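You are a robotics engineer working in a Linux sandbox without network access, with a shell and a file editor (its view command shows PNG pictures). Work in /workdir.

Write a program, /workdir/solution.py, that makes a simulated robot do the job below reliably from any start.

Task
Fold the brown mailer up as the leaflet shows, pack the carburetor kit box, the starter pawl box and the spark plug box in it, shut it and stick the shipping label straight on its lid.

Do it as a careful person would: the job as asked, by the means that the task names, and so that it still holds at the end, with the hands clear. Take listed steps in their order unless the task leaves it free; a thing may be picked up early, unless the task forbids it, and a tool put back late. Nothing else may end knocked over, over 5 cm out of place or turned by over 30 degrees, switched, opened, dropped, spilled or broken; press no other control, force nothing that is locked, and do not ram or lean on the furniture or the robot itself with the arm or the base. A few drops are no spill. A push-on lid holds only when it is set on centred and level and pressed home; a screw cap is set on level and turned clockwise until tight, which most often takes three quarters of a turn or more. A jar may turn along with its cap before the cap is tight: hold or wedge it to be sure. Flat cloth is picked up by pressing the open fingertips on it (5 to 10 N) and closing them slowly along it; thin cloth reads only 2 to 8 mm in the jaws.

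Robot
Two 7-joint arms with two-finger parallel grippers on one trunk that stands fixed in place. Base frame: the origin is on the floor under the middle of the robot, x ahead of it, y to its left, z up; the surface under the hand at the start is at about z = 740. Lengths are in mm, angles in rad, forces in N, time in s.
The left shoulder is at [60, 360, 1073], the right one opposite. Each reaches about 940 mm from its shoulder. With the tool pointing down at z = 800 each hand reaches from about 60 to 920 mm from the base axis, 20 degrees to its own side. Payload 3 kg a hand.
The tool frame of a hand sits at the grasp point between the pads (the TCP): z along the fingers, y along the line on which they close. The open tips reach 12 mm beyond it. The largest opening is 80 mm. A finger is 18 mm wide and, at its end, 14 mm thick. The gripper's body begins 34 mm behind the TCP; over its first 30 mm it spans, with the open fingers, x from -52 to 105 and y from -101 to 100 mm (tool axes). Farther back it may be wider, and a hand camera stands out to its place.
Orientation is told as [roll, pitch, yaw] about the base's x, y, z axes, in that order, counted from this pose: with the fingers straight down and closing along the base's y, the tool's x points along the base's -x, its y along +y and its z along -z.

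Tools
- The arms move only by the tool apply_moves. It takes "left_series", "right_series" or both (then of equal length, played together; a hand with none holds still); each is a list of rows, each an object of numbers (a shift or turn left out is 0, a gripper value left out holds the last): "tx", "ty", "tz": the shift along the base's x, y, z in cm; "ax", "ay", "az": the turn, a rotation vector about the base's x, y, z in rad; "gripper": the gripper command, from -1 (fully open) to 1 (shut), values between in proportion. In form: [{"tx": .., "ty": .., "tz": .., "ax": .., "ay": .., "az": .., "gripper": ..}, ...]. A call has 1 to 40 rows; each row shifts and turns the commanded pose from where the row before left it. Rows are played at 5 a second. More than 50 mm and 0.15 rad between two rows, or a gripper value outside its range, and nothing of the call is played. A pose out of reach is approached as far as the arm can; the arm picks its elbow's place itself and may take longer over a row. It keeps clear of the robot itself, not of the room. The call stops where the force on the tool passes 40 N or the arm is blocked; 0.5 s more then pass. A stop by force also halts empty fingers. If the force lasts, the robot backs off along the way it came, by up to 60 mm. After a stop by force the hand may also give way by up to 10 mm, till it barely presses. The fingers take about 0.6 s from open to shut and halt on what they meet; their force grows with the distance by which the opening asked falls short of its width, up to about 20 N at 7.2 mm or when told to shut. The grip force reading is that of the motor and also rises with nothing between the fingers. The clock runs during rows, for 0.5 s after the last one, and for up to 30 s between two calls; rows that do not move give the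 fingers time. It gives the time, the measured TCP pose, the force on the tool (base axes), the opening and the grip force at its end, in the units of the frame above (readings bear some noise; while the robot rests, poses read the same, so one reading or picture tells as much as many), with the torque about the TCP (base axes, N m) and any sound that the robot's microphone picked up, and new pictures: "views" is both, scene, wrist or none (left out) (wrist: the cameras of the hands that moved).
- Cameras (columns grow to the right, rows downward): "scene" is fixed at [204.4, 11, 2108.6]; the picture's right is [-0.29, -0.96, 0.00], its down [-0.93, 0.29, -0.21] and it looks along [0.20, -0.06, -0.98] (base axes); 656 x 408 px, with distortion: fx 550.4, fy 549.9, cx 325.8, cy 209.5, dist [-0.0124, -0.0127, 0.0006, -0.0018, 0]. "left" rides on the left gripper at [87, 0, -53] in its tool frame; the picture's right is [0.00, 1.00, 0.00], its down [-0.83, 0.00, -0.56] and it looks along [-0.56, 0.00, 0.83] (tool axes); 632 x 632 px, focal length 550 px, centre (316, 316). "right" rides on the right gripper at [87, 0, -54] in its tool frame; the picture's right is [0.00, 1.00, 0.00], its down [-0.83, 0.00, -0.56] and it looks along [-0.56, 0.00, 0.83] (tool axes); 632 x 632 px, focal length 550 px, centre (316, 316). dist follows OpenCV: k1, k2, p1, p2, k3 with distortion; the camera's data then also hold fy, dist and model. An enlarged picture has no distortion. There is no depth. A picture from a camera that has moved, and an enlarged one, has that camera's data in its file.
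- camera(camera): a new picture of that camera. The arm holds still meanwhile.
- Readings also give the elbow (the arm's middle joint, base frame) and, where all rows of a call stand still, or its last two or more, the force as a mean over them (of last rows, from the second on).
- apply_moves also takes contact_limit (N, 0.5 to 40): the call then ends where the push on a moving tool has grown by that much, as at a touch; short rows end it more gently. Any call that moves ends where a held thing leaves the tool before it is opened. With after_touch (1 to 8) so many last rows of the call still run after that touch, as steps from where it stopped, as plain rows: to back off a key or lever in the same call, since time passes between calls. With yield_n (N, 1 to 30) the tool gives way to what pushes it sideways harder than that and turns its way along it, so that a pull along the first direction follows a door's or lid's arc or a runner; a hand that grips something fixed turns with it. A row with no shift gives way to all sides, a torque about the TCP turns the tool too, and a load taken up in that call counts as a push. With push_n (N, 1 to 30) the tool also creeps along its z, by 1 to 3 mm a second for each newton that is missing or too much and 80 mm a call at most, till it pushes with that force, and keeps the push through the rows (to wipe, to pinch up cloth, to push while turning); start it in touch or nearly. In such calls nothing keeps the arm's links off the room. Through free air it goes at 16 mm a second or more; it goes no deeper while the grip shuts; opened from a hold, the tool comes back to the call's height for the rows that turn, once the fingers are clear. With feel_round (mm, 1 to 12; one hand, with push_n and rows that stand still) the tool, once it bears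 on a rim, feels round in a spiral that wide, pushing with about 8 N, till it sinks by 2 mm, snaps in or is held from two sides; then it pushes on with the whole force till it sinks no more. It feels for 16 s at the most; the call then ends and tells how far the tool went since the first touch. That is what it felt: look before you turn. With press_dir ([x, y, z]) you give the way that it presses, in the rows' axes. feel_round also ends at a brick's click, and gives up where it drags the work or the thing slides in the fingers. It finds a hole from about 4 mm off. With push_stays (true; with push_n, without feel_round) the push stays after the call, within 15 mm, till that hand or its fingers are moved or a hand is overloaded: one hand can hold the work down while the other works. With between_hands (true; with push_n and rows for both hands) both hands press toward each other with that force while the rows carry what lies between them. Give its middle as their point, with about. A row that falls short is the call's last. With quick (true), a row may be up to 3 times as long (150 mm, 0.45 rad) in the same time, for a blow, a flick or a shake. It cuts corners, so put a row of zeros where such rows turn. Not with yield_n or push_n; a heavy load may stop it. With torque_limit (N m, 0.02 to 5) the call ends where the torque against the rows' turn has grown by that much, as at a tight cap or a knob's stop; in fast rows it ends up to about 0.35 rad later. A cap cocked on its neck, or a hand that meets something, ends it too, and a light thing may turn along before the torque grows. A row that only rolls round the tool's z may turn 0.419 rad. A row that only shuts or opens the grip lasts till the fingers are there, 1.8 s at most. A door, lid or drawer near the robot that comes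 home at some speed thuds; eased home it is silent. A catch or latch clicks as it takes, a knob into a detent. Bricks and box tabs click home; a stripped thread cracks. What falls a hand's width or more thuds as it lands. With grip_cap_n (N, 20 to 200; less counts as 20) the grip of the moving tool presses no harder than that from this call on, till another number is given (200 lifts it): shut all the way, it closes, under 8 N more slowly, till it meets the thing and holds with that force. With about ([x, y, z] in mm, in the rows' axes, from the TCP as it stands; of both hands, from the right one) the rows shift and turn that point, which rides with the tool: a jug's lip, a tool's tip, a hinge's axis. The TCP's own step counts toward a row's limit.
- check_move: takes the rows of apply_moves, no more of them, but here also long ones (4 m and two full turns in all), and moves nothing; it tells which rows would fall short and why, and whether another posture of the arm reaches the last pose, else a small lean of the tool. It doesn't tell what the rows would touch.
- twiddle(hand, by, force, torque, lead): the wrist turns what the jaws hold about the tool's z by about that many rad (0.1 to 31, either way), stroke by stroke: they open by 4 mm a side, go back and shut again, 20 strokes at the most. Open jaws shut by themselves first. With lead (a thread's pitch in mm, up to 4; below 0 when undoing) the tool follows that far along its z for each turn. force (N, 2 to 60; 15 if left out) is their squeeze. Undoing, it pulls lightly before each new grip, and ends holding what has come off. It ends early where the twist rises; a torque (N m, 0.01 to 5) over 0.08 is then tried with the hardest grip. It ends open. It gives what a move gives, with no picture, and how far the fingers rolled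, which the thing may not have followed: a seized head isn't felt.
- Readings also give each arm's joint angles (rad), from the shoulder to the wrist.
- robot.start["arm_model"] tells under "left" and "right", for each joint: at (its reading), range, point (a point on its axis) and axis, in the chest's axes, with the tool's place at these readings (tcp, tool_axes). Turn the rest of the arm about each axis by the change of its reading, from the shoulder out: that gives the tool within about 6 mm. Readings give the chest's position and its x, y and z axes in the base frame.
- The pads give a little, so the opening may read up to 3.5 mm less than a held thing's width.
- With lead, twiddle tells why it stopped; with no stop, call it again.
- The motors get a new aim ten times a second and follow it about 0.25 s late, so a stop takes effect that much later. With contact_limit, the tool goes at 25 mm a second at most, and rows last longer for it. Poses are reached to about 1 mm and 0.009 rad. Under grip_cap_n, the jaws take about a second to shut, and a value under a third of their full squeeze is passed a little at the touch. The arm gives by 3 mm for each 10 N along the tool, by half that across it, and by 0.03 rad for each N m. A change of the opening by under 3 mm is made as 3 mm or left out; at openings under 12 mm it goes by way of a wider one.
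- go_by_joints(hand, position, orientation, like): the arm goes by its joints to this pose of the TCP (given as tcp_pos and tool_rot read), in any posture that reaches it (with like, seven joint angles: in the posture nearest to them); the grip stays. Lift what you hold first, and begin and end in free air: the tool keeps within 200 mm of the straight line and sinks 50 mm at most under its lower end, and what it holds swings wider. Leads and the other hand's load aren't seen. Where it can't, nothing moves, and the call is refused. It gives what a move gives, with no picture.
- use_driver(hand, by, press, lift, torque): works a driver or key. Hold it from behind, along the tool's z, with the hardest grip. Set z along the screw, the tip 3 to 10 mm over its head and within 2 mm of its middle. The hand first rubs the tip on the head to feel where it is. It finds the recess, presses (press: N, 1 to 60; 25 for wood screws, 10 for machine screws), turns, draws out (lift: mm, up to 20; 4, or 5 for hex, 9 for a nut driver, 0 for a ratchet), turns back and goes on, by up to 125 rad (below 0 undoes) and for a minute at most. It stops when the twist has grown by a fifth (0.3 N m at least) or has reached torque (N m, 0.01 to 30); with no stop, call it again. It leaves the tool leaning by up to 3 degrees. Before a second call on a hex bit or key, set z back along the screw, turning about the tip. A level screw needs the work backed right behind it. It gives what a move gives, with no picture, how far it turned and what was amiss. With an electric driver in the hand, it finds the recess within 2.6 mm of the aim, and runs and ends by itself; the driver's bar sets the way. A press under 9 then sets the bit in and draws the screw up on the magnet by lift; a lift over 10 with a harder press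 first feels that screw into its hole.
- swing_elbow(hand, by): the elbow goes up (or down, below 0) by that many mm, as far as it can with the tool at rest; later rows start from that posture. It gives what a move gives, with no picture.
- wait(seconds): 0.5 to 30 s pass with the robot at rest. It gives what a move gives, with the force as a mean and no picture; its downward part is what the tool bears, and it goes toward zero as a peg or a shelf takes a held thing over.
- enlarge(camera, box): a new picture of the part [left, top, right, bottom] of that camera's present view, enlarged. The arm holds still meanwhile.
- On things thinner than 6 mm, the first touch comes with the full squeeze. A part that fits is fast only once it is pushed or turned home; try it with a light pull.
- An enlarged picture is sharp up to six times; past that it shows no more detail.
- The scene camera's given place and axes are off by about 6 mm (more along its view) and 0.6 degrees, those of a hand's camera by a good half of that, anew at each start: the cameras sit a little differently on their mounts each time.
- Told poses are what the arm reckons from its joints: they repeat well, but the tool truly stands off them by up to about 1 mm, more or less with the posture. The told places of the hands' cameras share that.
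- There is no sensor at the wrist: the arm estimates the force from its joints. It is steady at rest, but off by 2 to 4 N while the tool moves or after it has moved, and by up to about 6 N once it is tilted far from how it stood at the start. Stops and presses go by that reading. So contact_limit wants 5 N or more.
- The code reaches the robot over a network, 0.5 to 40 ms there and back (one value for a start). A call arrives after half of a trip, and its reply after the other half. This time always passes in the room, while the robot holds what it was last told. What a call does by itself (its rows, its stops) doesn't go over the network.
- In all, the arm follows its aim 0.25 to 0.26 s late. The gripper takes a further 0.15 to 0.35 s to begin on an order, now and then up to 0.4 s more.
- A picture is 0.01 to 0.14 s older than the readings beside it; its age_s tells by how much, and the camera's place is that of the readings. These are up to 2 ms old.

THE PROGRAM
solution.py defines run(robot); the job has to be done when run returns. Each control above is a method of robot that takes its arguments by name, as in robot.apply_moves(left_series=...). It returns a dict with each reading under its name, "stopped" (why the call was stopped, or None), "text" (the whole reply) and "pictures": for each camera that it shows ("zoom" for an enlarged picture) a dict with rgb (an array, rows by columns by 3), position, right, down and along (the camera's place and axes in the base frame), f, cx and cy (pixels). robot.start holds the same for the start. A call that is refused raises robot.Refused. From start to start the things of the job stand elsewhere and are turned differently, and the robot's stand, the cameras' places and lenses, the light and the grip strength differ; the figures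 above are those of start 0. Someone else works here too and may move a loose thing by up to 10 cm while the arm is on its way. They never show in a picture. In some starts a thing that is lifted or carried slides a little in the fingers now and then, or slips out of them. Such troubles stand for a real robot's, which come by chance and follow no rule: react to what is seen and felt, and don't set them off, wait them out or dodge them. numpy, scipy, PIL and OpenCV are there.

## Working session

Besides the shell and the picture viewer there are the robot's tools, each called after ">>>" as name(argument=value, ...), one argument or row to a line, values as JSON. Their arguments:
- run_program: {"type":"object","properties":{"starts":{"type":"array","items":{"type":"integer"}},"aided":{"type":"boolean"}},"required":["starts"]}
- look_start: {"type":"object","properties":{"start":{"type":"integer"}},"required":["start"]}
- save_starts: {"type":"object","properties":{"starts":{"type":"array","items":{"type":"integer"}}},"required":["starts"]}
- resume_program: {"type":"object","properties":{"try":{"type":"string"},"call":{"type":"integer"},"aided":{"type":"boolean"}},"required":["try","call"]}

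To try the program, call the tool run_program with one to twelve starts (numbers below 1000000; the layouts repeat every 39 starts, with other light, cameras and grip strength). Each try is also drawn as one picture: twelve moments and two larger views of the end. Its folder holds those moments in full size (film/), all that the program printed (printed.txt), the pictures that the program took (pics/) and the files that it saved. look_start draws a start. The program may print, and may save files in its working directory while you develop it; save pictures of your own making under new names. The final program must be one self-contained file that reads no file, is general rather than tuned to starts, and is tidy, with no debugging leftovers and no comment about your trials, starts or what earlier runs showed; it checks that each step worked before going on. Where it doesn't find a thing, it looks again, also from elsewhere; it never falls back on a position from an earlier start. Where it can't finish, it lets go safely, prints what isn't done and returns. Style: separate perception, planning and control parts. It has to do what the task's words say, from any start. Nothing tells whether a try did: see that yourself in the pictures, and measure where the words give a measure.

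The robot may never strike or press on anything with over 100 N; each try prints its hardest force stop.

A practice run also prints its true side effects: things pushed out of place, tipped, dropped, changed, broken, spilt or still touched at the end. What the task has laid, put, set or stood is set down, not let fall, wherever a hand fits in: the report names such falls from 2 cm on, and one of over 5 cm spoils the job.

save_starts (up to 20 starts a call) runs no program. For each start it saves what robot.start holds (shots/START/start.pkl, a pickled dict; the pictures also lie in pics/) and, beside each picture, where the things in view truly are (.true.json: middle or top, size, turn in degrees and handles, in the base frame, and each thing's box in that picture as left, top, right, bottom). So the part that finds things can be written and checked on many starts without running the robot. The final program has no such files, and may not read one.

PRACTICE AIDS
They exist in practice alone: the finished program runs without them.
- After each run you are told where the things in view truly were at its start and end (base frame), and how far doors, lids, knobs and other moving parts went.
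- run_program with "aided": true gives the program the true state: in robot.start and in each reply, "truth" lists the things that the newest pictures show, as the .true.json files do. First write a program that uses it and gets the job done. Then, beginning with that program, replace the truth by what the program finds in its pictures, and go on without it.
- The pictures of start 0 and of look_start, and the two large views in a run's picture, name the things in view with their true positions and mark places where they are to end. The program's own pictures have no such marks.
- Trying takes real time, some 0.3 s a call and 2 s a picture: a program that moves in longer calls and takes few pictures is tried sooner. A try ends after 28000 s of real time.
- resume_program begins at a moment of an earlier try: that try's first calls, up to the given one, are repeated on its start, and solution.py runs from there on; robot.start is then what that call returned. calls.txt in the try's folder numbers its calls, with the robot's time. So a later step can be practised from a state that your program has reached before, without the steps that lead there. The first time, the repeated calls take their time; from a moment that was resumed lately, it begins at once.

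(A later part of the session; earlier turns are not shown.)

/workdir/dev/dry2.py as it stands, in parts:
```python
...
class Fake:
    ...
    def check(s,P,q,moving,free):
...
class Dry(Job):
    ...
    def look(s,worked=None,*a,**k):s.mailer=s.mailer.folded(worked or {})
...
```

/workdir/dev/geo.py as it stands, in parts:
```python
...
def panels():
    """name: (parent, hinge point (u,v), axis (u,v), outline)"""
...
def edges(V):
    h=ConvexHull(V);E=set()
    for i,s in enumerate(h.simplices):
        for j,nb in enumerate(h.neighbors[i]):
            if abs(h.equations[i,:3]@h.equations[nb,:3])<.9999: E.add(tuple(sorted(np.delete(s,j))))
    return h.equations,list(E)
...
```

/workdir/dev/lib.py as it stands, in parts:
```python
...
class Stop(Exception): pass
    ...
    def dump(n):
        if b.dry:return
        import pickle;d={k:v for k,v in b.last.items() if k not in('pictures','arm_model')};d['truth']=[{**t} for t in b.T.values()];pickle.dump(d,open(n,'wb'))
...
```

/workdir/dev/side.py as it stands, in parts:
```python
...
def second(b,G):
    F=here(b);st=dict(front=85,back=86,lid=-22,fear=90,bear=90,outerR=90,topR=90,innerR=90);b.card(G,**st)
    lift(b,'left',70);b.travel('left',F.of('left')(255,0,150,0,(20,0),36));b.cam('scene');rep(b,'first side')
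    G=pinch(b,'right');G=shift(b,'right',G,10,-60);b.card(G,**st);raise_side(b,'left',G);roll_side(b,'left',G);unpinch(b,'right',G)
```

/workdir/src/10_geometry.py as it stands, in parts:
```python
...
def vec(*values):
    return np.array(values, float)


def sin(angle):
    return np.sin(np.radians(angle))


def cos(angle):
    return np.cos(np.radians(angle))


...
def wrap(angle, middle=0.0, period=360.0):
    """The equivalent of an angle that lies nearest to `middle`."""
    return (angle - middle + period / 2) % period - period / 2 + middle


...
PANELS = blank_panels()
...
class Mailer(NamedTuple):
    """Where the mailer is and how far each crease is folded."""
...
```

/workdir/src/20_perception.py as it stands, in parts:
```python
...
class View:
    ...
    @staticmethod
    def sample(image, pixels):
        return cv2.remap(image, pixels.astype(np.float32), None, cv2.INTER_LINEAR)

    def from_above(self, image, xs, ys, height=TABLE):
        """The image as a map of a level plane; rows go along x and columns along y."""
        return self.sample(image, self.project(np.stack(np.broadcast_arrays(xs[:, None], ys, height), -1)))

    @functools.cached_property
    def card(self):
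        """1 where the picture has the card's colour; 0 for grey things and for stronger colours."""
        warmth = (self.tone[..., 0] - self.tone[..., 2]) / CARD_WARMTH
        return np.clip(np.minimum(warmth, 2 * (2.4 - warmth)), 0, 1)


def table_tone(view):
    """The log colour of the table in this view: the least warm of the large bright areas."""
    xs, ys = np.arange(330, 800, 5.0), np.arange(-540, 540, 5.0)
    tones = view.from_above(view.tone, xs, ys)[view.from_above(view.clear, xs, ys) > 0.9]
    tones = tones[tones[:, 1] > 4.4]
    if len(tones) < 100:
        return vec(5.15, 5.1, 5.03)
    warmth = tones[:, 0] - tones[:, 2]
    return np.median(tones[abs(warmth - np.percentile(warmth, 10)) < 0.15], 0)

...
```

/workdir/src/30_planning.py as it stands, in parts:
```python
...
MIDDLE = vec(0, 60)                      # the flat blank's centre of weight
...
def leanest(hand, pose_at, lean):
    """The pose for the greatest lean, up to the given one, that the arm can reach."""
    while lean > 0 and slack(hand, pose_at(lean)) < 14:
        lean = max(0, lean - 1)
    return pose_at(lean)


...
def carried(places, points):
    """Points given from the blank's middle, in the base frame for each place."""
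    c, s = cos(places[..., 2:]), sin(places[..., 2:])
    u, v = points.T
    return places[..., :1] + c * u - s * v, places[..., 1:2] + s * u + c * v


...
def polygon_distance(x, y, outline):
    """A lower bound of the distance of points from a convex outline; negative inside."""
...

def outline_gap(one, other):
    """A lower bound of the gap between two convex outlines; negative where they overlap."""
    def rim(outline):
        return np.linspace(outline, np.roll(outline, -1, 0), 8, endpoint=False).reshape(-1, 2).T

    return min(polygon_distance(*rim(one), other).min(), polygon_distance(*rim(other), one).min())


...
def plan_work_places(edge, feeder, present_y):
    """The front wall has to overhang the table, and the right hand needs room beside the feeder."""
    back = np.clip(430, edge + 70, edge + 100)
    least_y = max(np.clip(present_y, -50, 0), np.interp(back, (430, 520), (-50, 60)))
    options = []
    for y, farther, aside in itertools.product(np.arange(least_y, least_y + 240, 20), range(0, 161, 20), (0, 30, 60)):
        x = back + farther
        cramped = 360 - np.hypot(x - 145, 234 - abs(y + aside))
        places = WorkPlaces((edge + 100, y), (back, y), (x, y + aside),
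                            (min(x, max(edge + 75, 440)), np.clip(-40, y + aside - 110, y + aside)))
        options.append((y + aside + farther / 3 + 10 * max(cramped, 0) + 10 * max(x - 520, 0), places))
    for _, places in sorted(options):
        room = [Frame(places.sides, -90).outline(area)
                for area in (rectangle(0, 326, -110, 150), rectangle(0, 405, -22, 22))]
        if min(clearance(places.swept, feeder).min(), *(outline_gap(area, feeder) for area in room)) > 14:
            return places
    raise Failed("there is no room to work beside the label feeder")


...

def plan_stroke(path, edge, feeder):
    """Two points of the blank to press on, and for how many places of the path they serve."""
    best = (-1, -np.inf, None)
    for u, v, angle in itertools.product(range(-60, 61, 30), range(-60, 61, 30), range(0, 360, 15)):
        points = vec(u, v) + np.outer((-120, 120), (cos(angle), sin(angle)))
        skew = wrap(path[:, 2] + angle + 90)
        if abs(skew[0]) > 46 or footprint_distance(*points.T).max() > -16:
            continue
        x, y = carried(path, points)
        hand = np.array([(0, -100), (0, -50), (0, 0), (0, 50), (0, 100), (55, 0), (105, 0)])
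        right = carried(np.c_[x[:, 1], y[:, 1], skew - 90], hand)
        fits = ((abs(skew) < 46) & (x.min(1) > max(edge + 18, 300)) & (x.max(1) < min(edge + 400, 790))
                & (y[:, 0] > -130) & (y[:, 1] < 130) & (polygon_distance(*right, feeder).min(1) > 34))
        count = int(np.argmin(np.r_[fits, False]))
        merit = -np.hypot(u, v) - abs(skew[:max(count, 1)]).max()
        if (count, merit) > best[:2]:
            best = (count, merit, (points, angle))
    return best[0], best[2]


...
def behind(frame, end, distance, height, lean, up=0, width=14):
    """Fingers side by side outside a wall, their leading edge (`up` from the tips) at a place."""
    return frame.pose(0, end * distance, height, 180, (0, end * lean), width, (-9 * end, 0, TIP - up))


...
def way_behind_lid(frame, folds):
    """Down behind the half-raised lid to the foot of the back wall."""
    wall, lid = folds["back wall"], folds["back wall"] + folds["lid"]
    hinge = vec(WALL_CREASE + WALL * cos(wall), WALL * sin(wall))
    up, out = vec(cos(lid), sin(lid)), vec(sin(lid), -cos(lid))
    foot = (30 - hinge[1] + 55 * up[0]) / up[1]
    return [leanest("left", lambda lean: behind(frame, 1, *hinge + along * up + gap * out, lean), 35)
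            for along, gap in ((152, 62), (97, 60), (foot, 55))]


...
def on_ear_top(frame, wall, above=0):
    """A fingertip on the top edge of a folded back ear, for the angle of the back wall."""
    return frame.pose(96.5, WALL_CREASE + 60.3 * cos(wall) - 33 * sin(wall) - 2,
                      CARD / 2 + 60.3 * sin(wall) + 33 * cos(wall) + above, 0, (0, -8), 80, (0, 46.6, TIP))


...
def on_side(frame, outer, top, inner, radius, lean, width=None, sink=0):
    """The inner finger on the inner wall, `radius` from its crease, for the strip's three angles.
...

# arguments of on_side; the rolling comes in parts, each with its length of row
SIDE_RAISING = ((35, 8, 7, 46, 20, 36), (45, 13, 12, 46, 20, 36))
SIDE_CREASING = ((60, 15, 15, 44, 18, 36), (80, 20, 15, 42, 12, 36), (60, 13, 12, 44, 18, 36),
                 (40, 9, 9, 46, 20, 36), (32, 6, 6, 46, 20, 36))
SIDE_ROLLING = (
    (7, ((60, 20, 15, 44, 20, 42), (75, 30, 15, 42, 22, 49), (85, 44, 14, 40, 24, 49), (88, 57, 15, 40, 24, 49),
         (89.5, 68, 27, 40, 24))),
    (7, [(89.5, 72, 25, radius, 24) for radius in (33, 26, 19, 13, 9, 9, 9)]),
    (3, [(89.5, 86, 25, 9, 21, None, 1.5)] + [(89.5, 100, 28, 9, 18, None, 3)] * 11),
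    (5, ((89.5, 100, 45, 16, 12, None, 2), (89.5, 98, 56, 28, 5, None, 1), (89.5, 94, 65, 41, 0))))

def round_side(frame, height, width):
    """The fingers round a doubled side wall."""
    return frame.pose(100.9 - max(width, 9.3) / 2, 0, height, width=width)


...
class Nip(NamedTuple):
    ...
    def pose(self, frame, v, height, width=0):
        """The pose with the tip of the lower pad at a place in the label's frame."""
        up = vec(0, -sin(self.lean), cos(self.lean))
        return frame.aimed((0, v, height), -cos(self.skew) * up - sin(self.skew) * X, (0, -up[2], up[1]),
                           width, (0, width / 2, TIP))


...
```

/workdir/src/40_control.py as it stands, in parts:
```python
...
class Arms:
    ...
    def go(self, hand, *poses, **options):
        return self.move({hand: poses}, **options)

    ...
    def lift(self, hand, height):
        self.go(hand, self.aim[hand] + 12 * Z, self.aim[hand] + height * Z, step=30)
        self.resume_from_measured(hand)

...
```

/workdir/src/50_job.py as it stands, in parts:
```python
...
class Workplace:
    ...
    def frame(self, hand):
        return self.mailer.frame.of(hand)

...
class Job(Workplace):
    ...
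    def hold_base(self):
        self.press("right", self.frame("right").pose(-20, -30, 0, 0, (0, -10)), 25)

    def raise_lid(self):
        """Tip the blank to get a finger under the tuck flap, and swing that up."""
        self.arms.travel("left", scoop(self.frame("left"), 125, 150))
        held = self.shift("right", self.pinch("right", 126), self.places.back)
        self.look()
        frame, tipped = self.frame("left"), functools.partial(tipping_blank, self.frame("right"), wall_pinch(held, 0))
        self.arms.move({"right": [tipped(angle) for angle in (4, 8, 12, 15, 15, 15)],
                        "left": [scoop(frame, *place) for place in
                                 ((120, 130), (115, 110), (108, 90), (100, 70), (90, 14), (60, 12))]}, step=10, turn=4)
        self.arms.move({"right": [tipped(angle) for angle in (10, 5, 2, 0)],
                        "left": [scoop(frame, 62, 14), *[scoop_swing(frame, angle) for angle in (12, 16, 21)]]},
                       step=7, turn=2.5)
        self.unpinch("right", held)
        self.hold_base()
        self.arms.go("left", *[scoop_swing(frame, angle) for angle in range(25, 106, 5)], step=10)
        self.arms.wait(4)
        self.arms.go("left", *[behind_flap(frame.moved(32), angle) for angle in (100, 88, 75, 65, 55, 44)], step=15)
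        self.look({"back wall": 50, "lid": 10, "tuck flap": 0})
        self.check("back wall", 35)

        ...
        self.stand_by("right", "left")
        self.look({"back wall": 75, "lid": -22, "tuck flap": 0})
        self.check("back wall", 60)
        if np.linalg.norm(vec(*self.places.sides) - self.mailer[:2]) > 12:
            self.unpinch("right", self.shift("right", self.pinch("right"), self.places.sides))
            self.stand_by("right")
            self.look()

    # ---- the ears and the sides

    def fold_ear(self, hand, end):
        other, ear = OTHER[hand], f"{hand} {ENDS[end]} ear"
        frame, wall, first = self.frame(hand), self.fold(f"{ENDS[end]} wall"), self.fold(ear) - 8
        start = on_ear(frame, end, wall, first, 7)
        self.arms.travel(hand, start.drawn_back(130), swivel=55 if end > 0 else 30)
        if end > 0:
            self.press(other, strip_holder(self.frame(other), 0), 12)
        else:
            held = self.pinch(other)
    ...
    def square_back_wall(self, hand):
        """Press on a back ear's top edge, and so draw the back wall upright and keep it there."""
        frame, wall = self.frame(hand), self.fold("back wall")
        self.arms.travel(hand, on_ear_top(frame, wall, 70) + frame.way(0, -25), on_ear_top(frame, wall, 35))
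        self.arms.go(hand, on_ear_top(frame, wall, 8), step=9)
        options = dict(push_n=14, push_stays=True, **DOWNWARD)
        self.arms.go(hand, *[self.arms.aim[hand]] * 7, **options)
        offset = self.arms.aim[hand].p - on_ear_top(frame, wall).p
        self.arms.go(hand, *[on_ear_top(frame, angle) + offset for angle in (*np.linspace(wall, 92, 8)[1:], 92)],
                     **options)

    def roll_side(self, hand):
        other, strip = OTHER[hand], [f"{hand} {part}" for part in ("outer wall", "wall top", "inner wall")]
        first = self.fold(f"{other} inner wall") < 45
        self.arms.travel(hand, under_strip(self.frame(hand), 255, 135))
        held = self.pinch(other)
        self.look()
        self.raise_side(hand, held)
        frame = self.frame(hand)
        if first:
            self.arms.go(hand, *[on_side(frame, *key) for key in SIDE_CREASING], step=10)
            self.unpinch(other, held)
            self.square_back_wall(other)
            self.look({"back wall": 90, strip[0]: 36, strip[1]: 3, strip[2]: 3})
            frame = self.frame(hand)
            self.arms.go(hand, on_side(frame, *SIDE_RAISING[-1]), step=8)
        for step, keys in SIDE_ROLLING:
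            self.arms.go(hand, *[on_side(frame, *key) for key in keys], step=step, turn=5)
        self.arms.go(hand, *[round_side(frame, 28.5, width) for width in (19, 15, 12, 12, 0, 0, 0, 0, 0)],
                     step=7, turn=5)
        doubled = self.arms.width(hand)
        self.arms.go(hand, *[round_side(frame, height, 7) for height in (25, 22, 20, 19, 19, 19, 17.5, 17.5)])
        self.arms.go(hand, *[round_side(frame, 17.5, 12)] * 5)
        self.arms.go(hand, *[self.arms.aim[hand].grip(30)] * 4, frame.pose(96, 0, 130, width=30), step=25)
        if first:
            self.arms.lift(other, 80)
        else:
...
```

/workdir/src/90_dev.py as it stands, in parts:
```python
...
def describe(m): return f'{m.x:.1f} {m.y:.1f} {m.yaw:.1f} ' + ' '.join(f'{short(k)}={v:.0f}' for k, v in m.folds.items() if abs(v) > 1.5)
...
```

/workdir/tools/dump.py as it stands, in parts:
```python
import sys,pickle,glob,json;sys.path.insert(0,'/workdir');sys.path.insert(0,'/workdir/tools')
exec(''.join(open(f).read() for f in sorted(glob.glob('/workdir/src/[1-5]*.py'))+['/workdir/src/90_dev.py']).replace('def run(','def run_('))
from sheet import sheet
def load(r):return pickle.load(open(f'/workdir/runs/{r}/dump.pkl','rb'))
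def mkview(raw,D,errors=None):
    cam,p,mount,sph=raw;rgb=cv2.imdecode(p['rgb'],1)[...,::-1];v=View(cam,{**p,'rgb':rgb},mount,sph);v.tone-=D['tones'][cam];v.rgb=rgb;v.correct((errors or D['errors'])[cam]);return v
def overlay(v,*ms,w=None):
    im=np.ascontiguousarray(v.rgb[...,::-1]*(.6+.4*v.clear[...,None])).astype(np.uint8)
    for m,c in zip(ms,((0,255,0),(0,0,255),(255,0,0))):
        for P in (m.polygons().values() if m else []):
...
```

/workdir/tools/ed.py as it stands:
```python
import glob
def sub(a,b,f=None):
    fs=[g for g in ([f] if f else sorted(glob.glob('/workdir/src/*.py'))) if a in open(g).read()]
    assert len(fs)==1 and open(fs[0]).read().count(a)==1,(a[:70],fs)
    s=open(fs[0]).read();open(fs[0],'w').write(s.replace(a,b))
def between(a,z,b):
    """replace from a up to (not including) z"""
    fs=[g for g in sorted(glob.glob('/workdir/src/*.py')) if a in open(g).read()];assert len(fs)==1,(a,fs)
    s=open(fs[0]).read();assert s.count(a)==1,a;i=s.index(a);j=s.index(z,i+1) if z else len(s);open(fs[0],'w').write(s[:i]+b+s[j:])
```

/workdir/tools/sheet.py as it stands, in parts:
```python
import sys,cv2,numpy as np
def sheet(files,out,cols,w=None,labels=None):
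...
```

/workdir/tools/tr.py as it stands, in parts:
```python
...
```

```bash
cd /workdir && python3 - <<'E'
import sys;sys.path.insert(0,'tools')
from dump import *
D=load('069_start19')
for t in D['trace']:
    if 268<=t['n']<=274:
        print('#',t['n'],t.get('left_tcp_pos'),t.get('left_tool_rot'),t.get('left_grip_width'),t.get('left_grasp_force'),t.get('left_wrist_torque'),t.get('right_wrist_force'))
        for k,v in t['truth'].items():
            if k.startswith('left') or k in('brown mailer','back wall'):print('   ',k,{a:b for a,b in v.items() if a in('centre','yaw','tilt','now','pivot','axis')})
print([ (l['n'],describe(Mailer(*l['true']))) for l in D['looks'][-2:]])
E
ls runs/069_start19 runs/069_start19/film; ls runs/061_start24 runs/061_start24/pics | head -40
```

```text
# 268 None None None None None None
    brown mailer {'centre': [477.0, 24.0, 741.0], 'yaw': -88.0, 'tilt': 0}
    left inner wall {'centre': [471.0, 201.0, 808.0], 'axis': [1.0, 0.04, 0.0], 'pivot': [472.0, 178.0, 787.0], 'now': 1.3}
    left wall top {'centre': [472.0, 175.0, 785.0], 'axis': [1.0, 0.04, 0.0], 'pivot': [472.0, 172.0, 783.0], 'now': 1.3}
    left outer wall {'centre': [473.0, 147.0, 762.0], 'axis': [1.0, 0.04, 0.0], 'pivot': [474.0, 122.0, 742.0], 'now': 39.2}
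    left front ear {'centre': [437.0, 117.0, 775.0], 'axis': [0.1, 0.0, -1.0], 'pivot': [409.0, 116.0, 775.0], 'now': 89.9}
# 269 [469.0, 224.5, 837.9] [-0.358, -0.002, 0.039] 35.8 0.0 [-0.09, -0.24, -0.09] [-0.4, -1.3, 13.1]
    brown mailer {'centre': [478.0, 24.0, 741.0], 'yaw': -88.0, 'tilt': 0}
    left inner wall {'centre': [474.0, 179.0, 828.0], 'axis': [1.0, 0.03, 0.0], 'pivot': [474.0, 164.0, 800.0], 'now': 3.7}
    left wall top {'centre': [474.0, 162.0, 797.0], 'axis': [1.0, 0.03, 0.0], 'pivot': [474.0, 160.0, 794.0], 'now': 4.0}
    left outer wall {'centre': [475.0, 141.0, 768.0], 'axis': [1.0, 0.03, 0.0], 'pivot': [475.0, 122.0, 742.0], 'now': 54.4}
    left lid wing {'centre': [555.0, 137.0, 863.0], 'axis': [0.35, 0.01, 0.94], 'pivot': [555.0, 113.0, 861.0], 'now': 0.0}
# 270 [473.5, 108.2, 808.4] [-0.424, -0.002, 0.04] 53.6 0.2 [0.0, -0.39, -0.1] [-0.6, -0.1, 13.9]
    brown mailer {'centre': [478.0, 24.0, 741.0], 'yaw': -88.0, 'tilt': 0}
    left wall top {'centre': [475.0, 118.0, 808.0], 'axis': [1.0, 0.03, 0.0], 'pivot': [475.0, 122.0, 807.0], 'now': 68.6}
    left inner wall {'centre': [476.0, 83.0, 808.0], 'axis': [1.0, 0.03, 0.0], 'pivot': [475.0, 115.0, 809.0], 'now': 23.6}
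    left outer wall {'centre': [475.0, 122.0, 774.0], 'axis': [1.0, 0.03, 0.0], 'pivot': [475.0, 122.0, 742.0], 'now': 90.1}
    left front ear {'centre': [438.0, 117.0, 775.0], 'axis': [0.1, 0.0, -1.0], 'pivot': [410.0, 116.0, 775.0], 'now': 90.0}
    left back ear {'centre': [508.0, 120.0, 772.0], 'axis': [-0.03, 0.0, 1.0], 'pivot': [535.0, 120.0, 775.0], 'now': 89.7}
# 271 [473.4, 122.7, 817.0] [-0.422, 0.001, 0.04] 20.5 1.0 [0.15, -0.25, -0.15] [-1.7, -0.7, 13.4]
    brown mailer {'centre': [479.0, 22.0, 741.0], 'yaw': -88.0, 'tilt': 0}
    left wall top {'centre': [475.0, 120.0, 808.0], 'axis': [1.0, 0.04, 0.0], 'pivot': [475.0, 123.0, 806.0], 'now': 72.3}
    left inner wall {'centre': [476.0, 85.0, 810.0], 'axis': [1.0, 0.04, 0.0], 'pivot': [475.0, 117.0, 809.0], 'now': 18.7}
    left outer wall {'centre': [475.0, 122.0, 774.0], 'axis': [1.0, 0.04, 0.0], 'pivot': [475.0, 120.0, 741.0], 'now': 87.3}
    left front ear {'centre': [438.0, 116.0, 775.0], 'axis': [0.1, 0.0, -1.0], 'pivot': [410.0, 114.0, 775.0], 'now': 89.9}
    left back ear {'centre': [508.0, 118.0, 772.0], 'axis': [-0.04, 0.0, 1.0], 'pivot': [535.0, 119.0, 775.0], 'now': 89.5}
# 272 [473.2, 121.0, 817.0] [-0.328, -0.005, 0.04] 18.6 4.9 [-0.18, -0.17, -0.18] [0.0, 0.5, 12.8]
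    brown mailer {'centre': [479.0, 22.0, 741.0], 'yaw': -88.0, 'tilt': 0}
    left wall top {'centre': [475.0, 120.0, 807.0], 'axis': [1.0, 0.04, 0.0], 'pivot': [475.0, 124.0, 806.0], 'now': 81.5}
    left inner wall {'centre': [476.0, 85.0, 808.0], 'axis': [1.0, 0.04, 0.0], 'pivot': [475.0, 117.0, 808.0], 'now': 11.8}
    left outer wall {'centre': [475.0, 122.0, 774.0], 'axis': [1.0, 0.04, 0.0], 'pivot': [475.0, 120.0, 741.0], 'now': 86.9}
    left front ear {'centre': [438.0, 116.0, 775.0], 'axis': [0.1, 0.0, -1.0], 'pivot': [410.0, 114.0, 775.0], 'now': 89.9}
    left back ear {'centre': [508.0, 118.0, 772.0], 'axis': [-0.04, 0.0, 1.0], 'pivot': [535.0, 119.0, 775.0], 'now': 89.5}
# 273 [474.1, 120.3, 817.8] [-0.279, -0.005, 0.04] 18.1 2.4 [-0.02, -0.29, -0.1] [-1.1, 1.3, 3.9]
    brown mailer {'centre': [479.0, 22.0, 741.0], 'yaw': -88.0, 'tilt': 0}
    left wall top {'centre': [476.0, 120.0, 807.0], 'axis': [1.0, 0.04, 0.0], 'pivot': [476.0, 123.0, 806.0], 'now': 79.5}
    left inner wall {'centre': [477.0, 85.0, 807.0], 'axis': [1.0, 0.04, 0.0], 'pivot': [476.0, 117.0, 808.0], 'now': 16.1}
    left outer wall {'centre': [476.0, 122.0, 774.0], 'axis': [1.0, 0.04, 0.0], 'pivot': [476.0, 120.0, 741.0], 'now': 87.1}
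    left front ear {'centre': [439.0, 115.0, 775.0], 'axis': [0.1, 0.0, -1.0], 'pivot': [411.0, 114.0, 775.0], 'now': 89.9}
    left back ear {'centre': [512.0, 118.0, 774.0], 'axis': [0.07, 0.0, 1.0], 'pivot': [540.0, 119.0, 775.0], 'now': 89.2}
# 274 [474.0, 121.4, 818.2] [-0.281, -0.005, 0.04] 41.9 0.1 [0.09, -0.37, -0.02] [-1.5, 1.2, 3.9]
    brown mailer {'centre': [480.0, 21.0, 741.0], 'yaw': -88.0, 'tilt': 0}
    left wall top {'centre': [476.0, 116.0, 808.0], 'axis': [1.0, 0.04, 0.0], 'pivot': [476.0, 119.0, 807.0], 'now': 67.4}
    left inner wall {'centre': [477.0, 81.0, 813.0], 'axis': [1.0, 0.04, 0.0], 'pivot': [476.0, 113.0, 809.0], 'now': 15.1}
    left outer wall {'centre': [476.0, 119.0, 774.0], 'axis': [1.0, 0.04, 0.0], 'pivot': [476.0, 119.0, 742.0], 'now': 90.4}
    left front ear {'centre': [439.0, 114.0, 775.0], 'axis': [0.1, 0.0, -1.0], 'pivot': [411.0, 113.0, 775.0], 'now': 90.1}
    left back ear {'centre': [511.0, 117.0, 774.0], 'axis': [0.05, 0.0, 1.0], 'pivot': [539.0, 119.0, 775.0], 'now': 90.1}
[(254, '471.7 26.0 -88.3 front=85 back=66 lid=-22 Rfe=89 Rbe=87 Lfe=90 Lbe=88'), (268, '477.0 24.0 -87.8 front=85 back=90 lid=-22 Rfe=88 Rbe=90 Lfe=90 Lbe=88 Louter=39')]
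runs/069_start19:
calls.txt
dump.pkl
film
film.png
log.txt
pics
printed.txt
solution.py
states.pkl

runs/069_start19/film:
00_0s.png
01_19s.png
02_35s.png
03_61s.png
04_88s.png
05_109s.png
06_139s.png
07_176s.png
08_223s.png
09_315s.png
10_395s.png
11_485s.png
runs/061_start24:
calls.txt
film
film.png
first.pkl
last.pkl
pics
printed.txt
solution.py

runs/061_start24/pics:
185_left.json
185_left.png
185_scene.json
185_scene.png
186_scene.json
186_scene.png
188_scene.json
188_scene.png
198_left.json
198_left.png
198_scene.json
198_scene.png
200_right.json
200_right.png
201_right.json
201_right.png
202_right.json
202_right.png
203_right.json
203_right.png
204_right.json
204_right.png
205_right.json
205_right.png
206_right.json
206_right.png
207_right.json
207_right.png
```

```bash
cd /workdir && ls runs/05[4-9]_start24/*.pkl runs/06[0-3]_start24/*.pkl; python3 - <<'E'
import pickle,glob
for f in sorted(glob.glob('runs/05[4-9]_start24/*.pkl')+glob.glob('runs/06[0-3]_start24/*.pkl')):
    d=pickle.load(open(f,'rb'))
    T=d.get('truth') if isinstance(d,dict) else None
    if T is None: print(f,type(d),list(d)[:10] if hasattr(d,'__iter__') else '');continue
    print(f,d.get('left_wrist_force'),d.get('left_tcp_pos'))
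    for t in T:
        if 'back' in t['name'] or 'front' in t['name']:print('    ',t['name'],t.get('now'),t.get('axis'))
E
tail -5 runs/059_start24/calls.txt | cut -c1-200; sed -n '/^def job/,$p' runs/061_start24/solution.py | head -40
```

```text
runs/054_start24/first.pkl
runs/054_start24/last.pkl
runs/055_start24/first.pkl
runs/055_start24/last.pkl
runs/056_start24/first.pkl
runs/056_start24/last.pkl
runs/057_start24/first.pkl
runs/057_start24/last.pkl
runs/058_start24/first.pkl
runs/058_start24/last.pkl
runs/059_start24/first.pkl
runs/059_start24/last.pkl
runs/060_start24/first.pkl
runs/060_start24/last.pkl
runs/061_start24/first.pkl
runs/061_start24/last.pkl
runs/062_start24/first.pkl
runs/062_start24/last.pkl
runs/063_start24/first.pkl
runs/063_start24/last.pkl
runs/054_start24/first.pkl [0.7, -2.5, 0.3] [364.5, 145.2, 788.3]
     brown mailer left front ear 89.5 [0.09, 0.0, -1.0]
     brown mailer front wall 84.5 [0.02, 1.0, 0.0]
     brown mailer left back ear 87.2 [0.38, -0.01, 0.92]
     brown mailer right front ear 89.2 [-0.09, 0.0, 1.0]
     brown mailer back wall 68.1 [-0.02, -1.0, 0.0]
     brown mailer right back ear 88.6 [-0.38, 0.01, -0.92]
runs/054_start24/last.pkl [1.1, -0.5, 14.0] [453.3, 215.9, 811.9]
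     brown mailer left front ear 89.3 [0.09, 0.0, -1.0]
     brown mailer front wall 85.0 [0.0, 1.0, 0.0]
     brown mailer left back ear 90.6 [-0.02, 0.0, 1.0]
     brown mailer right front ear 89.5 [-0.09, 0.0, 1.0]
     brown mailer back wall 68.1 [-0.01, -0.98, 0.2]
     brown mailer right back ear 89.6 [0.02, 0.0, -1.0]
runs/055_start24/first.pkl [-0.8, 0.2, 2.1] [453.9, 216.3, 812.6]
     brown mailer right front ear 89.4 [-0.09, 0.0, 1.0]
     brown mailer right back ear 89.5 [0.02, 0.0, -1.0]
     brown mailer left back ear 88.9 [-0.02, 0.0, 1.0]
     brown mailer left front ear 89.3 [0.09, 0.0, -1.0]
runs/055_start24/last.pkl [-1.0, 0.3, 0.2] [453.9, 216.3, 812.5]
     brown mailer right front ear 90.6 [-0.09, 0.0, 1.0]
     brown mailer right back ear 91.2 [0.01, 0.0, -1.0]
     brown mailer left back ear 87.5 [-0.01, 0.0, 1.0]
     brown mailer left front ear 89.2 [0.09, 0.0, -1.0]
runs/056_start24/first.pkl [3.9, -0.9, 11.7] [454.0, 216.4, 811.8]
     brown mailer left back ear 88.7 [-0.04, 0.0, 1.0]
     brown mailer left front ear 89.4 [0.09, 0.0, -1.0]
     brown mailer right front ear 89.2 [-0.09, 0.0, 1.0]
     brown mailer right back ear 88.7 [0.04, 0.0, -1.0]
runs/056_start24/last.pkl [-1.8, -2.2, 14.4] [452.0, 214.8, 811.2]
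     brown mailer left back ear 89.7 [-0.03, 0.0, 1.0]
     brown mailer left front ear 89.3 [0.09, -0.01, -1.0]
     brown mailer right front ear 88.9 [-0.09, 0.01, 1.0]
     brown mailer right back ear 89.5 [0.02, 0.0, -1.0]
runs/057_start24/first.pkl [-2.1, -1.8, 13.4] [451.8, 215.1, 811.6]
     brown mailer right back ear 89.5 [0.02, 0.0, -1.0]
     brown mailer right front ear 89.5 [-0.09, 0.0, 1.0]
     brown mailer left back ear 90.5 [-0.02, 0.0, 1.0]
     brown mailer left front ear 89.3 [0.09, 0.0, -1.0]
runs/057_start24/last.pkl [0.6, -1.1, 14.1] [452.1, 214.8, 811.1]
     brown mailer right back ear 89.5 [0.02, 0.0, -1.0]
     brown mailer right front ear 88.8 [-0.09, 0.0, 1.0]
     brown mailer left back ear 89.8 [-0.03, 0.0, 1.0]
     brown mailer left front ear 89.2 [0.09, 0.0, -1.0]
runs/058_start24/first.pkl [-2.1, -1.8, 13.4] [451.8, 215.1, 811.6]
     brown mailer right front ear 89.5 [-0.09, 0.0, 1.0]
     brown mailer left back ear 90.5 [-0.02, 0.0, 1.0]
     brown mailer left front ear 89.3 [0.09, 0.0, -1.0]
     brown mailer back wall 91.2 [-0.01, -1.0, 0.0]
     brown mailer front wall 84.9 [0.01, 1.0, 0.0]
runs/058_start24/last.pkl [-0.9, -2.5, 12.9] [451.9, 215.2, 811.2]
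     brown mailer right front ear 88.5 [-0.09, 0.01, 1.0]
     brown mailer left back ear 87.6 [-0.03, 0.01, 1.0]
     brown mailer left front ear 89.1 [0.09, -0.01, -1.0]
     brown mailer back wall 91.3 [-0.02, -1.0, 0.0]
     brown mailer front wall 84.9 [0.02, 1.0, 0.0]
     brown mailer right back ear 89.6 [0.02, 0.0, -1.0]
runs/059_start24/first.pkl [-2.1, -1.8, 13.4] [451.8, 215.1, 811.6]
     brown mailer right front ear 89.5 [-0.09, 0.0, 1.0]
     brown mailer left back ear 90.5 [-0.02, 0.0, 1.0]
     brown mailer left front ear 89.3 [0.09, 0.0, -1.0]
     brown mailer back wall 91.2 [-0.01, -1.0, 0.0]
     brown mailer front wall 84.9 [0.01, 1.0, 0.0]
runs/059_start24/last.pkl [0.3, -2.1, 14.5] [452.1, 215.3, 811.4]
     brown mailer right front ear 89.3 [-0.09, 0.0, 1.0]
     brown mailer left back ear 88.8 [-0.03, 0.0, 1.0]
     brown mailer left front ear 89.3 [0.09, 0.0, -1.0]
     brown mailer back wall 91.3 [-0.02, -1.0, 0.0]
     brown mailer front wall 84.9 [0.02, 1.0, 0.0]
runs/060_start24/first.pkl [2.1, -1.2, 0.8] [452.0, 217.0, 770.6]
     brown mailer left front ear 89.5 [0.09, 0.0, -1.0]
     brown mailer left back ear 1.3 [1.0, 0.0, 0.0]
     brown mailer right front ear 88.8 [-0.09, 0.0, 1.0]
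     brown mailer back wall -0.0 [0.0, -1.0, 0.0]
     brown mailer right back ear 0.2 [-1.0, 0.0, 0.0]
runs/060_start24/last.pkl [0.4, 1.1, 1.3] [451.9, 217.8, 756.9]
     brown mailer left front ear 89.5 [0.08, 0.0, -1.0]
     brown mailer left back ear 1.3 [1.0, -0.01, 0.0]
     brown mailer right front ear 89.4 [-0.08, 0.0, 1.0]
     brown mailer back wall -0.0 [-0.01, -1.0, 0.0]
     brown mailer right back ear 0.2 [-1.0, 0.01, 0.0]
     brown mailer front wall 85.5 [0.01, 1.0, 0.0]
runs/061_start24/first.pkl [2.1, -1.2, 0.8] [452.0, 217.0, 770.6]
     brown mailer left front ear 89.5 [0.09, 0.0, -1.0]
     brown mailer left back ear 1.3 [1.0, 0.0, 0.0]
     brown mailer right front ear 88.8 [-0.09, 0.0, 1.0]
     brown mailer back wall -0.0 [0.0, -1.0, 0.0]
     brown mailer right back ear 0.2 [-1.0, 0.0, 0.0]
runs/061_start24/last.pkl [1.4, -2.1, 1.3] [364.2, 143.8, 787.6]
     brown mailer left front ear 89.5 [0.08, 0.0, -1.0]
     brown mailer left back ear 1.3 [1.0, 0.0, 0.0]
     brown mailer right front ear 89.6 [-0.08, 0.0, 1.0]
     brown mailer back wall 0.0 [0.01, -1.0, 0.0]
     brown mailer right back ear 0.2 [-1.0, -0.01, 0.0]
     brown mailer front wall 85.2 [-0.01, 1.0, 0.0]
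runs/062_start24/first.pkl [2.3, -2.9, 1.0] [363.9, 144.0, 787.8]
     brown mailer right front ear 89.6 [-0.08, 0.0, 1.0]
     brown mailer left front ear 89.5 [0.08, 0.0, -1.0]
     brown mailer front wall 85.5 [-0.01, 1.0, 0.0]
     brown mailer right back ear 0.2 [-1.0, -0.01, 0.0]
     brown mailer back wall 0.0 [0.01, -1.0, 0.0]
runs/062_start24/last.pkl [0.9, 0.1, 0.1] [364.1, 144.5, 788.0]
     brown mailer right front ear 89.5 [-0.07, 0.0, 1.0]
     brown mailer left front ear 89.5 [0.07, 0.0, -1.0]
     brown mailer front wall 86.1 [-0.02, 1.0, 0.0]
     brown mailer right back ear 0.2 [-1.0, -0.02, 0.0]
     brown mailer back wall -0.0 [0.02, -1.0, 0.0]
     brown mailer left back ear 1.3 [1.0, 0.02, 0.0]
runs/063_start24/first.pkl [0.0, 0.0, 0.0] [440.7, 318.6, 987.4]
     brown mailer right back ear 0.0 [-1.0, -0.02, 0.0]
     brown mailer back wall -0.0 [0.02, -1.0, 0.0]
     brown mailer front wall 0.0 [-0.02, 1.0, 0.0]
runs/063_start24/last.pkl [-0.2, 0.5, -0.5] [440.6, 318.6, 987.5]
     brown mailer right back ear 0.0 [-1.0, -0.02, 0.0]
     brown mailer back wall -0.0 [-0.1, -0.99, 0.0]
     brown mailer front wall 0.0 [0.1, 0.99, 0.0]
     brown mailer left front ear 0.0 [1.0, -0.01, 0.0]
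     brown mailer left back ear 0.0 [1.0, -0.01, 0.0]
168 395.7 s apply_moves
169 396.9 s apply_moves
170 398.0 s apply_moves
171 399.6 s apply_moves
172 401.1 s apply_moves
def job(b):
    b.cam('scene');rep(b,'start');lift(b,'left',70);b.cam('scene');G=pinch(b,'left');F=here(b)
    b.go('right',on_side(F,45,13,12,46,20,36),step=8);roll_side(b,'right',F)
```

```bash
cd /workdir && grep -n -- '--- [345]' runs/069_start19/log.txt; python3 tools/tr.py 069_start19 1 170 | grep -E 'raise_lid|fold_back_wall|hold_base|press:' | tail -32 | cut -c1-220; for s in 2 14 27; do grep -E 'STOP' runs/069_start$s/log.txt | head -1 | cut -c1-200; python3 tools/tr.py 069_start$s 1 200 b | grep -E 'raise_lid.*STOP' | head -1| cut -c1-260; done
```

```text
13:#138 191s --- 3 raise the lid
16:#161 240s --- 4 fold the back wall up
18:#174 279s --- 5 fold the right back ear in
#121 159 go_by_jo press:1426 |l [519.5 100.1 894.6] F[-0.  1.  0.] w0.0 
#122 160 go_by_jo press:1426 |l [528.6  -4.1 875.3] F[-1.  1.  1.] w0.0 
#123 162 apply_mo press:1427 |l [528.9  -3.3 772.6] F[-1. -1.  2.] w0.0 
#124 165 apply_mo press:1428 |l [529.2  -3.3 757.5] F[-9.  4. 27.] w0.0 
#125 166 apply_mo press:1428 |l [529.1  -3.2 757.5] F[-2. -2. 26.] w0.0 
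#139 192 go_by_jo raise_lid:1635 |l [782.3 119.7 924.6] F[-2. -1. -0.] w80.0 front=84 Rfe=-8 Lfe=-8
#148 207 apply_mo raise_lid:1639 |l [751.1  57.1 786.5] F[ 0. -1. -0.] w80.0 |r [421.8  61.4 869.3] F[ 1.  2. -1.] w2.8 front=84 Lfe=-8
#149 211 apply_mo raise_lid:1642 |l [742.7  65.1 836.4] F[ 0. -1. -2.] w80.0 |r [409.8  82.  787.9] F[0. 0. 2.] w2.8 front=96 Lfe=-8
#151 214 apply_mo press:1426 |r [401.   81.4 881.4] F[1. 1. 1.] w0.0 front=84 Lfe=-8
#152 217 go_by_jo press:1426 |r [441.7  44.8 877. ] F[0. 2. 1.] w0.0 front=84 Lfe=-8 Rfe=-8
#153 219 apply_mo press:1427 |r [441.5  45.2 773.7] F[0. 0. 2.] w0.0 front=84 Lfe=-8 Rfe=-8
#154 222 apply_mo press:1428 |r [443.   44.7 756. ] F[-0. -4. 26.] w0.0 front=84 Lfe=-8 lid=10 back=13 Rfe=-8
#155 223 apply_mo press:1428 |r [443.   44.7 756. ] F[ 1.  0. 25.] w0.0 front=84 Lfe=-8 lid=10 back=13 Rfe=-8
#156 230 apply_mo raise_lid:1647 |l [499.1  50.  946.4] F[ 9. -1. -2.] w80.0 tuck=-15 front=84 lid=4 back=104 Lfe=-8 Rfe=-8
#157 235 wait raise_lid:1648 tuck=-14 front=84 lid=4 back=104 Lfe=-8 Rfe=-8
#158 240 apply_mo raise_lid:1649 |l [700.7  54.3 895.3] F[-2. -1.  1.] w13.9 front=84 Lfe=-8 back=52 Rfe=-8
#162 243 apply_mo fold_back_wall:1658 |l [640.   62.1 775.4] F[-1. -2.  1.] w13.9 front=84 back=52 Lfe=-8 Rfe=-8
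#163 249 apply_mo fold_back_wall:1659 |l [507.1  59.5 786. ] F[11.  1. 18.] w13.9 back=136 front=84 lid=-43 Lbe=-3 Lfe=-8 Rfe=-8
#164 260 wait fold_back_wall:1661 back=138 front=84 lid=-47 Lbe=-6 Lfe=-8 Rfe=-8
#165 266 apply_mo fold_back_wall:1662 |l [704.5  65.5 909.3] F[-3. -2.  0.] w13.9 front=84 back=75 Lfe=-8 lid=-22 Rfe=-8
#166 268 apply_mo fold_back_wall:1665 |l [677.4 293.7 928.3] F[-2. -2. -0.] w13.9 front=84 back=75 Lfe=-8 Rfe=-8 lid=-22
#167 270 apply_mo fold_back_wall:1666 |r [442.2  43.2 886.2] F[-0. -0. -2.] w0.0 front=84 lid=-22 back=75 Lfe=-8 Rfe=-8
#128 184s ['raise_lid:1647'] STOP stopped in row 34 (right hand): the force on the tool passed its limit at 40 N (the readings are from after the stop); the commanded pose is now the m
#128 184 apply_mo raise_lid:1647 |l [438.2  10.6 949.1] F[ 1.  1. -1.] w79.6 |r [368.9   6.8 757.1] F[-0. -2.  3.] w0.5 back=87 front=83 lid=6 Lfe=-7 STOP stopped in row 34 (right hand): the force on the tool passed its limit at 40 N (the readings are from aft
#128 198s ['raise_lid:1647'] left hand out of reach, approached as far as the arm can: row 34 (row 34: the arm would meet the other arm; short by 9.0 STOP stopped in row 34 (right hand): the force on 
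#128 198 apply_mo raise_lid:1647 |l [395.5  14.8 949.9] F[-0.  0.  2.] w79.7 |r [321.5   8.7 756.8] F[ 0. -1.  3.] w0.3 front=83 lid=5 back=94 Lfe=-7 Rfe=-7 left hand out of reach, approached as far as the arm can: row 34 (row 34: the arm would meet the other 
#94 147s ['raise_lid:1647'] STOP stopped in row 34 (right hand): the force on the tool passed its limit at 40 N (the readings are from after the stop); the commanded pose is now the m
#94 147 apply_mo raise_lid:1647 |l [434.3  24.5 947.2] F[-1.  1.  1.] w80.0 |r [371.6  19.9 756.8] F[-2.  2.  2.] w9.9 tuck=-3 back=92 front=82 lid=6 Lfe=-6 STOP stopped in row 34 (right hand): the force on the tool passed its limit at 40 N (the readings are f
```

```bash
cd /workdir && python3 - <<'E'
import sys;sys.path.insert(0,'tools')
from ed import *
# A
sub('''def outline_gap(one, other):''','''def panel_depth(points):
    """How far points, given from the blank's middle, lie within their panels."""
    return -np.min([polygon_distance(*(points + MIDDLE).T, panel.outline) for panel in PANELS.values()], 0)


def outline_gap(one, other):''')
between('''def plan_stroke(path, edge, feeder):''','''        x, y = carried(path, points)''','''@functools.cache
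def stroke_grasps():
    """Pairs of points well within panels of the blank, each with the way from its first to its second."""
    grasps = [(vec(u, v) + np.outer((-half, half), (cos(angle), sin(angle))), angle)
              for u, v, half, angle in itertools.product(range(-60, 61, 15), range(-60, 61, 15), (115, 130),
                                                         range(0, 360, 15))]
    depths = panel_depth(np.concatenate([points for points, _ in grasps])).reshape(-1, 2).min(1)
    return list(itertools.compress(grasps, depths > 19))


def plan_stroke(path, edge, feeder):
    """Two points of the blank to press on, and for how many places of the path they serve."""
    best = (-1, -np.inf, None)
    for points, angle in stroke_grasps():
        skew = wrap(path[:, 2] + angle + 90)
''')
sub("merit = -np.hypot(u, v) - abs(skew[:max(count, 1)]).max()","merit = -np.linalg.norm(points.mean(0)) - abs(skew[:max(count, 1)]).max()")
# B
sub("pose(-20, -30, 0, 0, (0, -10)), 25)","pose(-20, -28, 0, 0, (0, -15)), 25)")
sub("for angle in range(25, 106, 5)], step=10)","for angle in range(25, 91, 5)], step=10)")
sub("for angle in (100, 88, 75, 65, 55, 44)], step=15)","for angle in (86, 75, 65, 55, 46, 37)], step=15)")
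sub('''self.look({"back wall": 50, "lid": 10, "tuck flap": 0})
        self.check("back wall", 35)''','''self.look({"back wall": 44, "lid": 0, "tuck flap": 0})
        self.check("back wall", 30)''')
between('''    foot = (30 - hinge[1] + 55 * up[0]) / up[1]''','''

# ---- the ears''','''    gap = np.interp(lid, (38, 52), (85, 55))
    foot = (30 - hinge[1] + gap * up[0]) / up[1]
    return [leanest("left", lambda lean: behind(frame, 1, *hinge + along * up + away * out, lean), 35)
            for along, away in ((152, 62), (97, 60), (foot, gap))]
''')
# C
between('''# arguments of on_side; the rolling''','''SIDE_RAISING =''','''# arguments of on_side
''')
between('''SIDE_ROLLING = (''','''

def round_side''','''SIDE_OVER_EARS = ((60, 20, 15, 44, 20, 42), (75, 30, 15, 42, 22, 49), (85, 44, 14, 40, 24, 49),
                  (88, 57, 15, 40, 24, 49), (89.5, 64, 16, 40, 24))
SIDE_DOWN = ((89.5, 80, 16, 40, 24), (89.5, 90, 26, 40, 19), (89.5, 94, 38, 40, 13), (89.5, 95, 52, 40, 6),
             (89.5, 94, 65, 41, 0))
''')
sub('''        """Press on a back ear's top edge, and so draw the back wall upright and keep it there."""''','''        """Press on a back ear's top edge, which draws the back wall upright; returns the way to let it go."""''')
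sub('''(*np.linspace(wall, 92, 8)[1:], 92)],
                     **options)
''','''(*np.linspace(wall, 90, 8)[1:], 90)],
                     **options)
        return [on_ear_top(frame, angle, above) + offset for angle, above in ((85, 3), (80, 8), (80, 90))]
''')
sub('''            self.square_back_wall(other)
            self.look({"back wall": 90,''','''            letting_go = self.square_back_wall(other)
            self.look({"back wall": 91,''')
between('''        for step, keys in SIDE_ROLLING:''','''        self.arms.go(hand, *[round_side(frame, 28.5''','''        self.arms.go(hand, *[on_side(frame, *key) for key in SIDE_OVER_EARS], step=7, turn=5)
        if first:
            self.arms.go(other, *letting_go, step=20)
        self.arms.go(hand, *[on_side(frame, *key) for key in SIDE_DOWN], step=5, turn=5)
''')
sub('''        if first:
            self.arms.lift(other, 80)
        else:
            self.arms.go(hand, frame.pose(170''','''        if not first:
            self.arms.go(hand, frame.pose(170''')
sub('''np.clip(-40, y + aside - 110, y + aside)))''','''np.clip(np.interp(edge, (370, 450), (-40, 40)),
                                                                y + aside - 110, y + aside)))''')
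E
time OMP_NUM_THREADS=1 python3 dev/dry2.py all 2>&1 | cut -c1-220
```

```text
0.T | l j2neg -39@23,-38@30(x26) ; r j2neg -21@10,-21@36(x12)
1.pick_box:212<park_box:234 | l j7 8@11 ; l j4 4@28,8@31
1.pick_box:213<park_box:234 | l j7 3@11,7@19(x4)
1.stroke:173<place_blank:163T | l body/hand 14@25
1.go_round:66<find_box_again:197T | l j4 3@28,7@31
1.pick_box:216<park_box:234 | l j4 2@28,6@31
1.go_round:66<carry:223T | l j4 8@28
2.fold_front_wall:264 | r cam/hand 15@0,15@1(x39)
2.fold_front_wall:268 | r hand/arm 24@35
3.press:71<hold_base:275 | r j7 0@14,0@28(x13)
4.fold_back_wall:310 | r j7 3@28,6@14(x4)
9.raise_side:348<roll_side:373 | l f+/box 8@24,9@9(x3)
9.raise_side:351<roll_side:373 | l f+/box 9@24
11.pick_box:212<pack:242 | l j7 10@16
11.pick_box:213<pack:242 | l j7 4@16
12.go_round:66<find_box_again:197T | l body/leaflet -14@23,-4@25
12.pick_box:212<pack:242 | l body/leaflet -20@23,-17@25 ; l j7 9@31
12.pick_box:213<pack:242 | l body/leaflet -20@25,-15@23(x3) ; l j7 4@31
12.pick_box:216<pack:242 | l body/leaflet -20@23,-17@25
12.go_round:66<carry:223T | l body/leaflet -8@23,-1@25
13.pick_box:213<pack:242 | l j7 6@19
16.fold_flap:452 | l j2neg -9@20,-1@0(x3)
16.fold_flap:446 | l j6 0@20 ; l reach -128@20,-3@35 ; l j5 4@35
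16.fold_flap:449 | l reach -93@20,-13@35 ; l j6 0@20
17.shut_lid:460T | l j2neg -15@20,-5@0(x5) ; l f-/tuck flap 5@35,9@20 ; l reach -29@35 ; l j4 4@35
17.stand_by:61<shut_lid:472T | l body/left lid wing 6@10,7@27(x33)
17.shut_lid:462 | l reach -8@35
18.stick_label:497T | r j4 0@21 ; r reach -447@21 ; r j1 0@21 ; r j2neg -20@21 ; r j3 0@21
18.pick_label:487<stick_label:495 | r j6 5@34
18.pick_label:488<stick_label:495 | r j6 8@34
real	4m41.200s
user	8m24.261s
sys	0m3.500s
```

```bash
cd /workdir && grep -n "SIDE_OVER_EARS\|letting_go\|stroke_grasps" src/*.py | head; python3 - <<'E'
import sys,json,pickle;sys.path.insert(0,'tools')
import numpy as np
np.set_printoptions(precision=2,suppress=True,linewidth=200)
for s in (14,2,27):
    D=pickle.load(open(f'runs/069_start{s}/dump.pkl','rb'))
    for t in D['trace']:
        if any('hold_base' in a for a in t['at']):print(s,t['n'],np.array(t['right_joint angles']))
st=pickle.load(open('shots/14/start.pkl','rb'));print(np.array(st['arm_model']['right']['range']).T)
E=json.load(open('tools/edges.json'))
for n in (23,25):
    T={}
    for c in('scene','left','right'):T.update({t['name']:t for t in json.load(open(f'shots/{n}/pics/000_{c}.true.json'))['things']})
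    print(n,E[str(n)],[(k,t['centre'],t.get('size'),t.get('yaw')) for k,t in T.items() if 'mailer' not in k])
E
```

```text
src/30_planning.py:182:def stroke_grasps():
src/30_planning.py:194:    for points, angle in stroke_grasps():
src/30_planning.py:381:SIDE_OVER_EARS = ((60, 20, 15, 44, 20, 42), (75, 30, 15, 42, 22, 49), (85, 44, 14, 40, 24, 49),
src/50_job.py:378:            letting_go = self.square_back_wall(other)
src/50_job.py:382:        self.arms.go(hand, *[on_side(frame, *key) for key in SIDE_OVER_EARS], step=7, turn=5)
src/50_job.py:384:            self.arms.go(other, *letting_go, step=20)
14 123 [-0.5   0.64  1.36  2.57 -1.35  0.48  0.41]
14 124 [-0.5   0.52  1.4   2.53 -1.12  0.73  1.8 ]
14 125 [-0.13  0.71  0.96  2.43 -1.48  0.67  2.05]
14 126 [-0.07  0.74  0.89  2.41 -1.51  0.65  2.08]
14 127 [ 0.15  0.6   0.67  2.41 -1.4   0.47  2.05]
2 123 [-0.52  0.68  1.32  2.51 -1.3   0.49  0.27]
2 124 [-0.54  0.74  1.39  2.43 -1.26  0.9   1.77]
2 125 [-0.29  0.88  1.06  2.36 -1.54  0.82  1.94]
2 126 [-0.26  0.91  1.01  2.33 -1.58  0.81  1.96]
2 127 [-0.26  0.91  1.01  2.33 -1.58  0.8   1.96]
27 89 [-0.47  0.69  1.29  2.47 -1.28  0.49  0.24]
27 90 [-0.49  0.74  1.36  2.4  -1.25  0.9   1.75]
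27 91 [-0.26  0.89  1.05  2.32 -1.52  0.82  1.9 ]
27 92 [-0.22  0.92  1.    2.29 -1.56  0.81  1.93]
27 93 [-0.22  0.92  1.    2.3  -1.57  0.8   1.93]
[[-2.86 -1.73 -2.86  0.1  -2.86 -0.58 -3.65]
 [ 2.86  1.73  2.86  3.04  2.86  3.12  2.08]]
23 293.0 [('carburetor kit box', [652.0, 446.0, 748.0], [75.0, 50.0, 17.0], 95.0), ('starter pawl box', [757.0, 246.0, 748.0], [60.0, 42.0, 17.0], 75.0), ('spark plug box', [489.0, 458.0, 751.0], [88.0, 24.0, 22.0], -135.0), ('shipping label', [683.0, -301.0, 815.0], [76.0, 100.0, 0.0], -75.0)]
25 399.5 [('carburetor kit box', [531.0, 203.0, 748.0], [75.0, 50.0, 17.0], 73.0), ('starter pawl box', [887.0, 227.0, 748.0], [60.0, 42.0, 17.0], -118.0), ('spark plug box', [639.0, 298.0, 751.0], [88.0, 24.0, 22.0], 1.0), ('shipping label', [755.0, -392.0, 815.0], [76.0, 100.0, 0.0], -86.0), ('label feeder', [788.0, -390.0, 777.0], [120.0, 118.0, 75.0], -86.0)]
```

```bash
cd /workdir && python3 tools/sheet.py v/a.png 2 656 shots/23/pics/000_scene.png shots/25/pics/000_scene.png && echo ok
```

```text
ok
```

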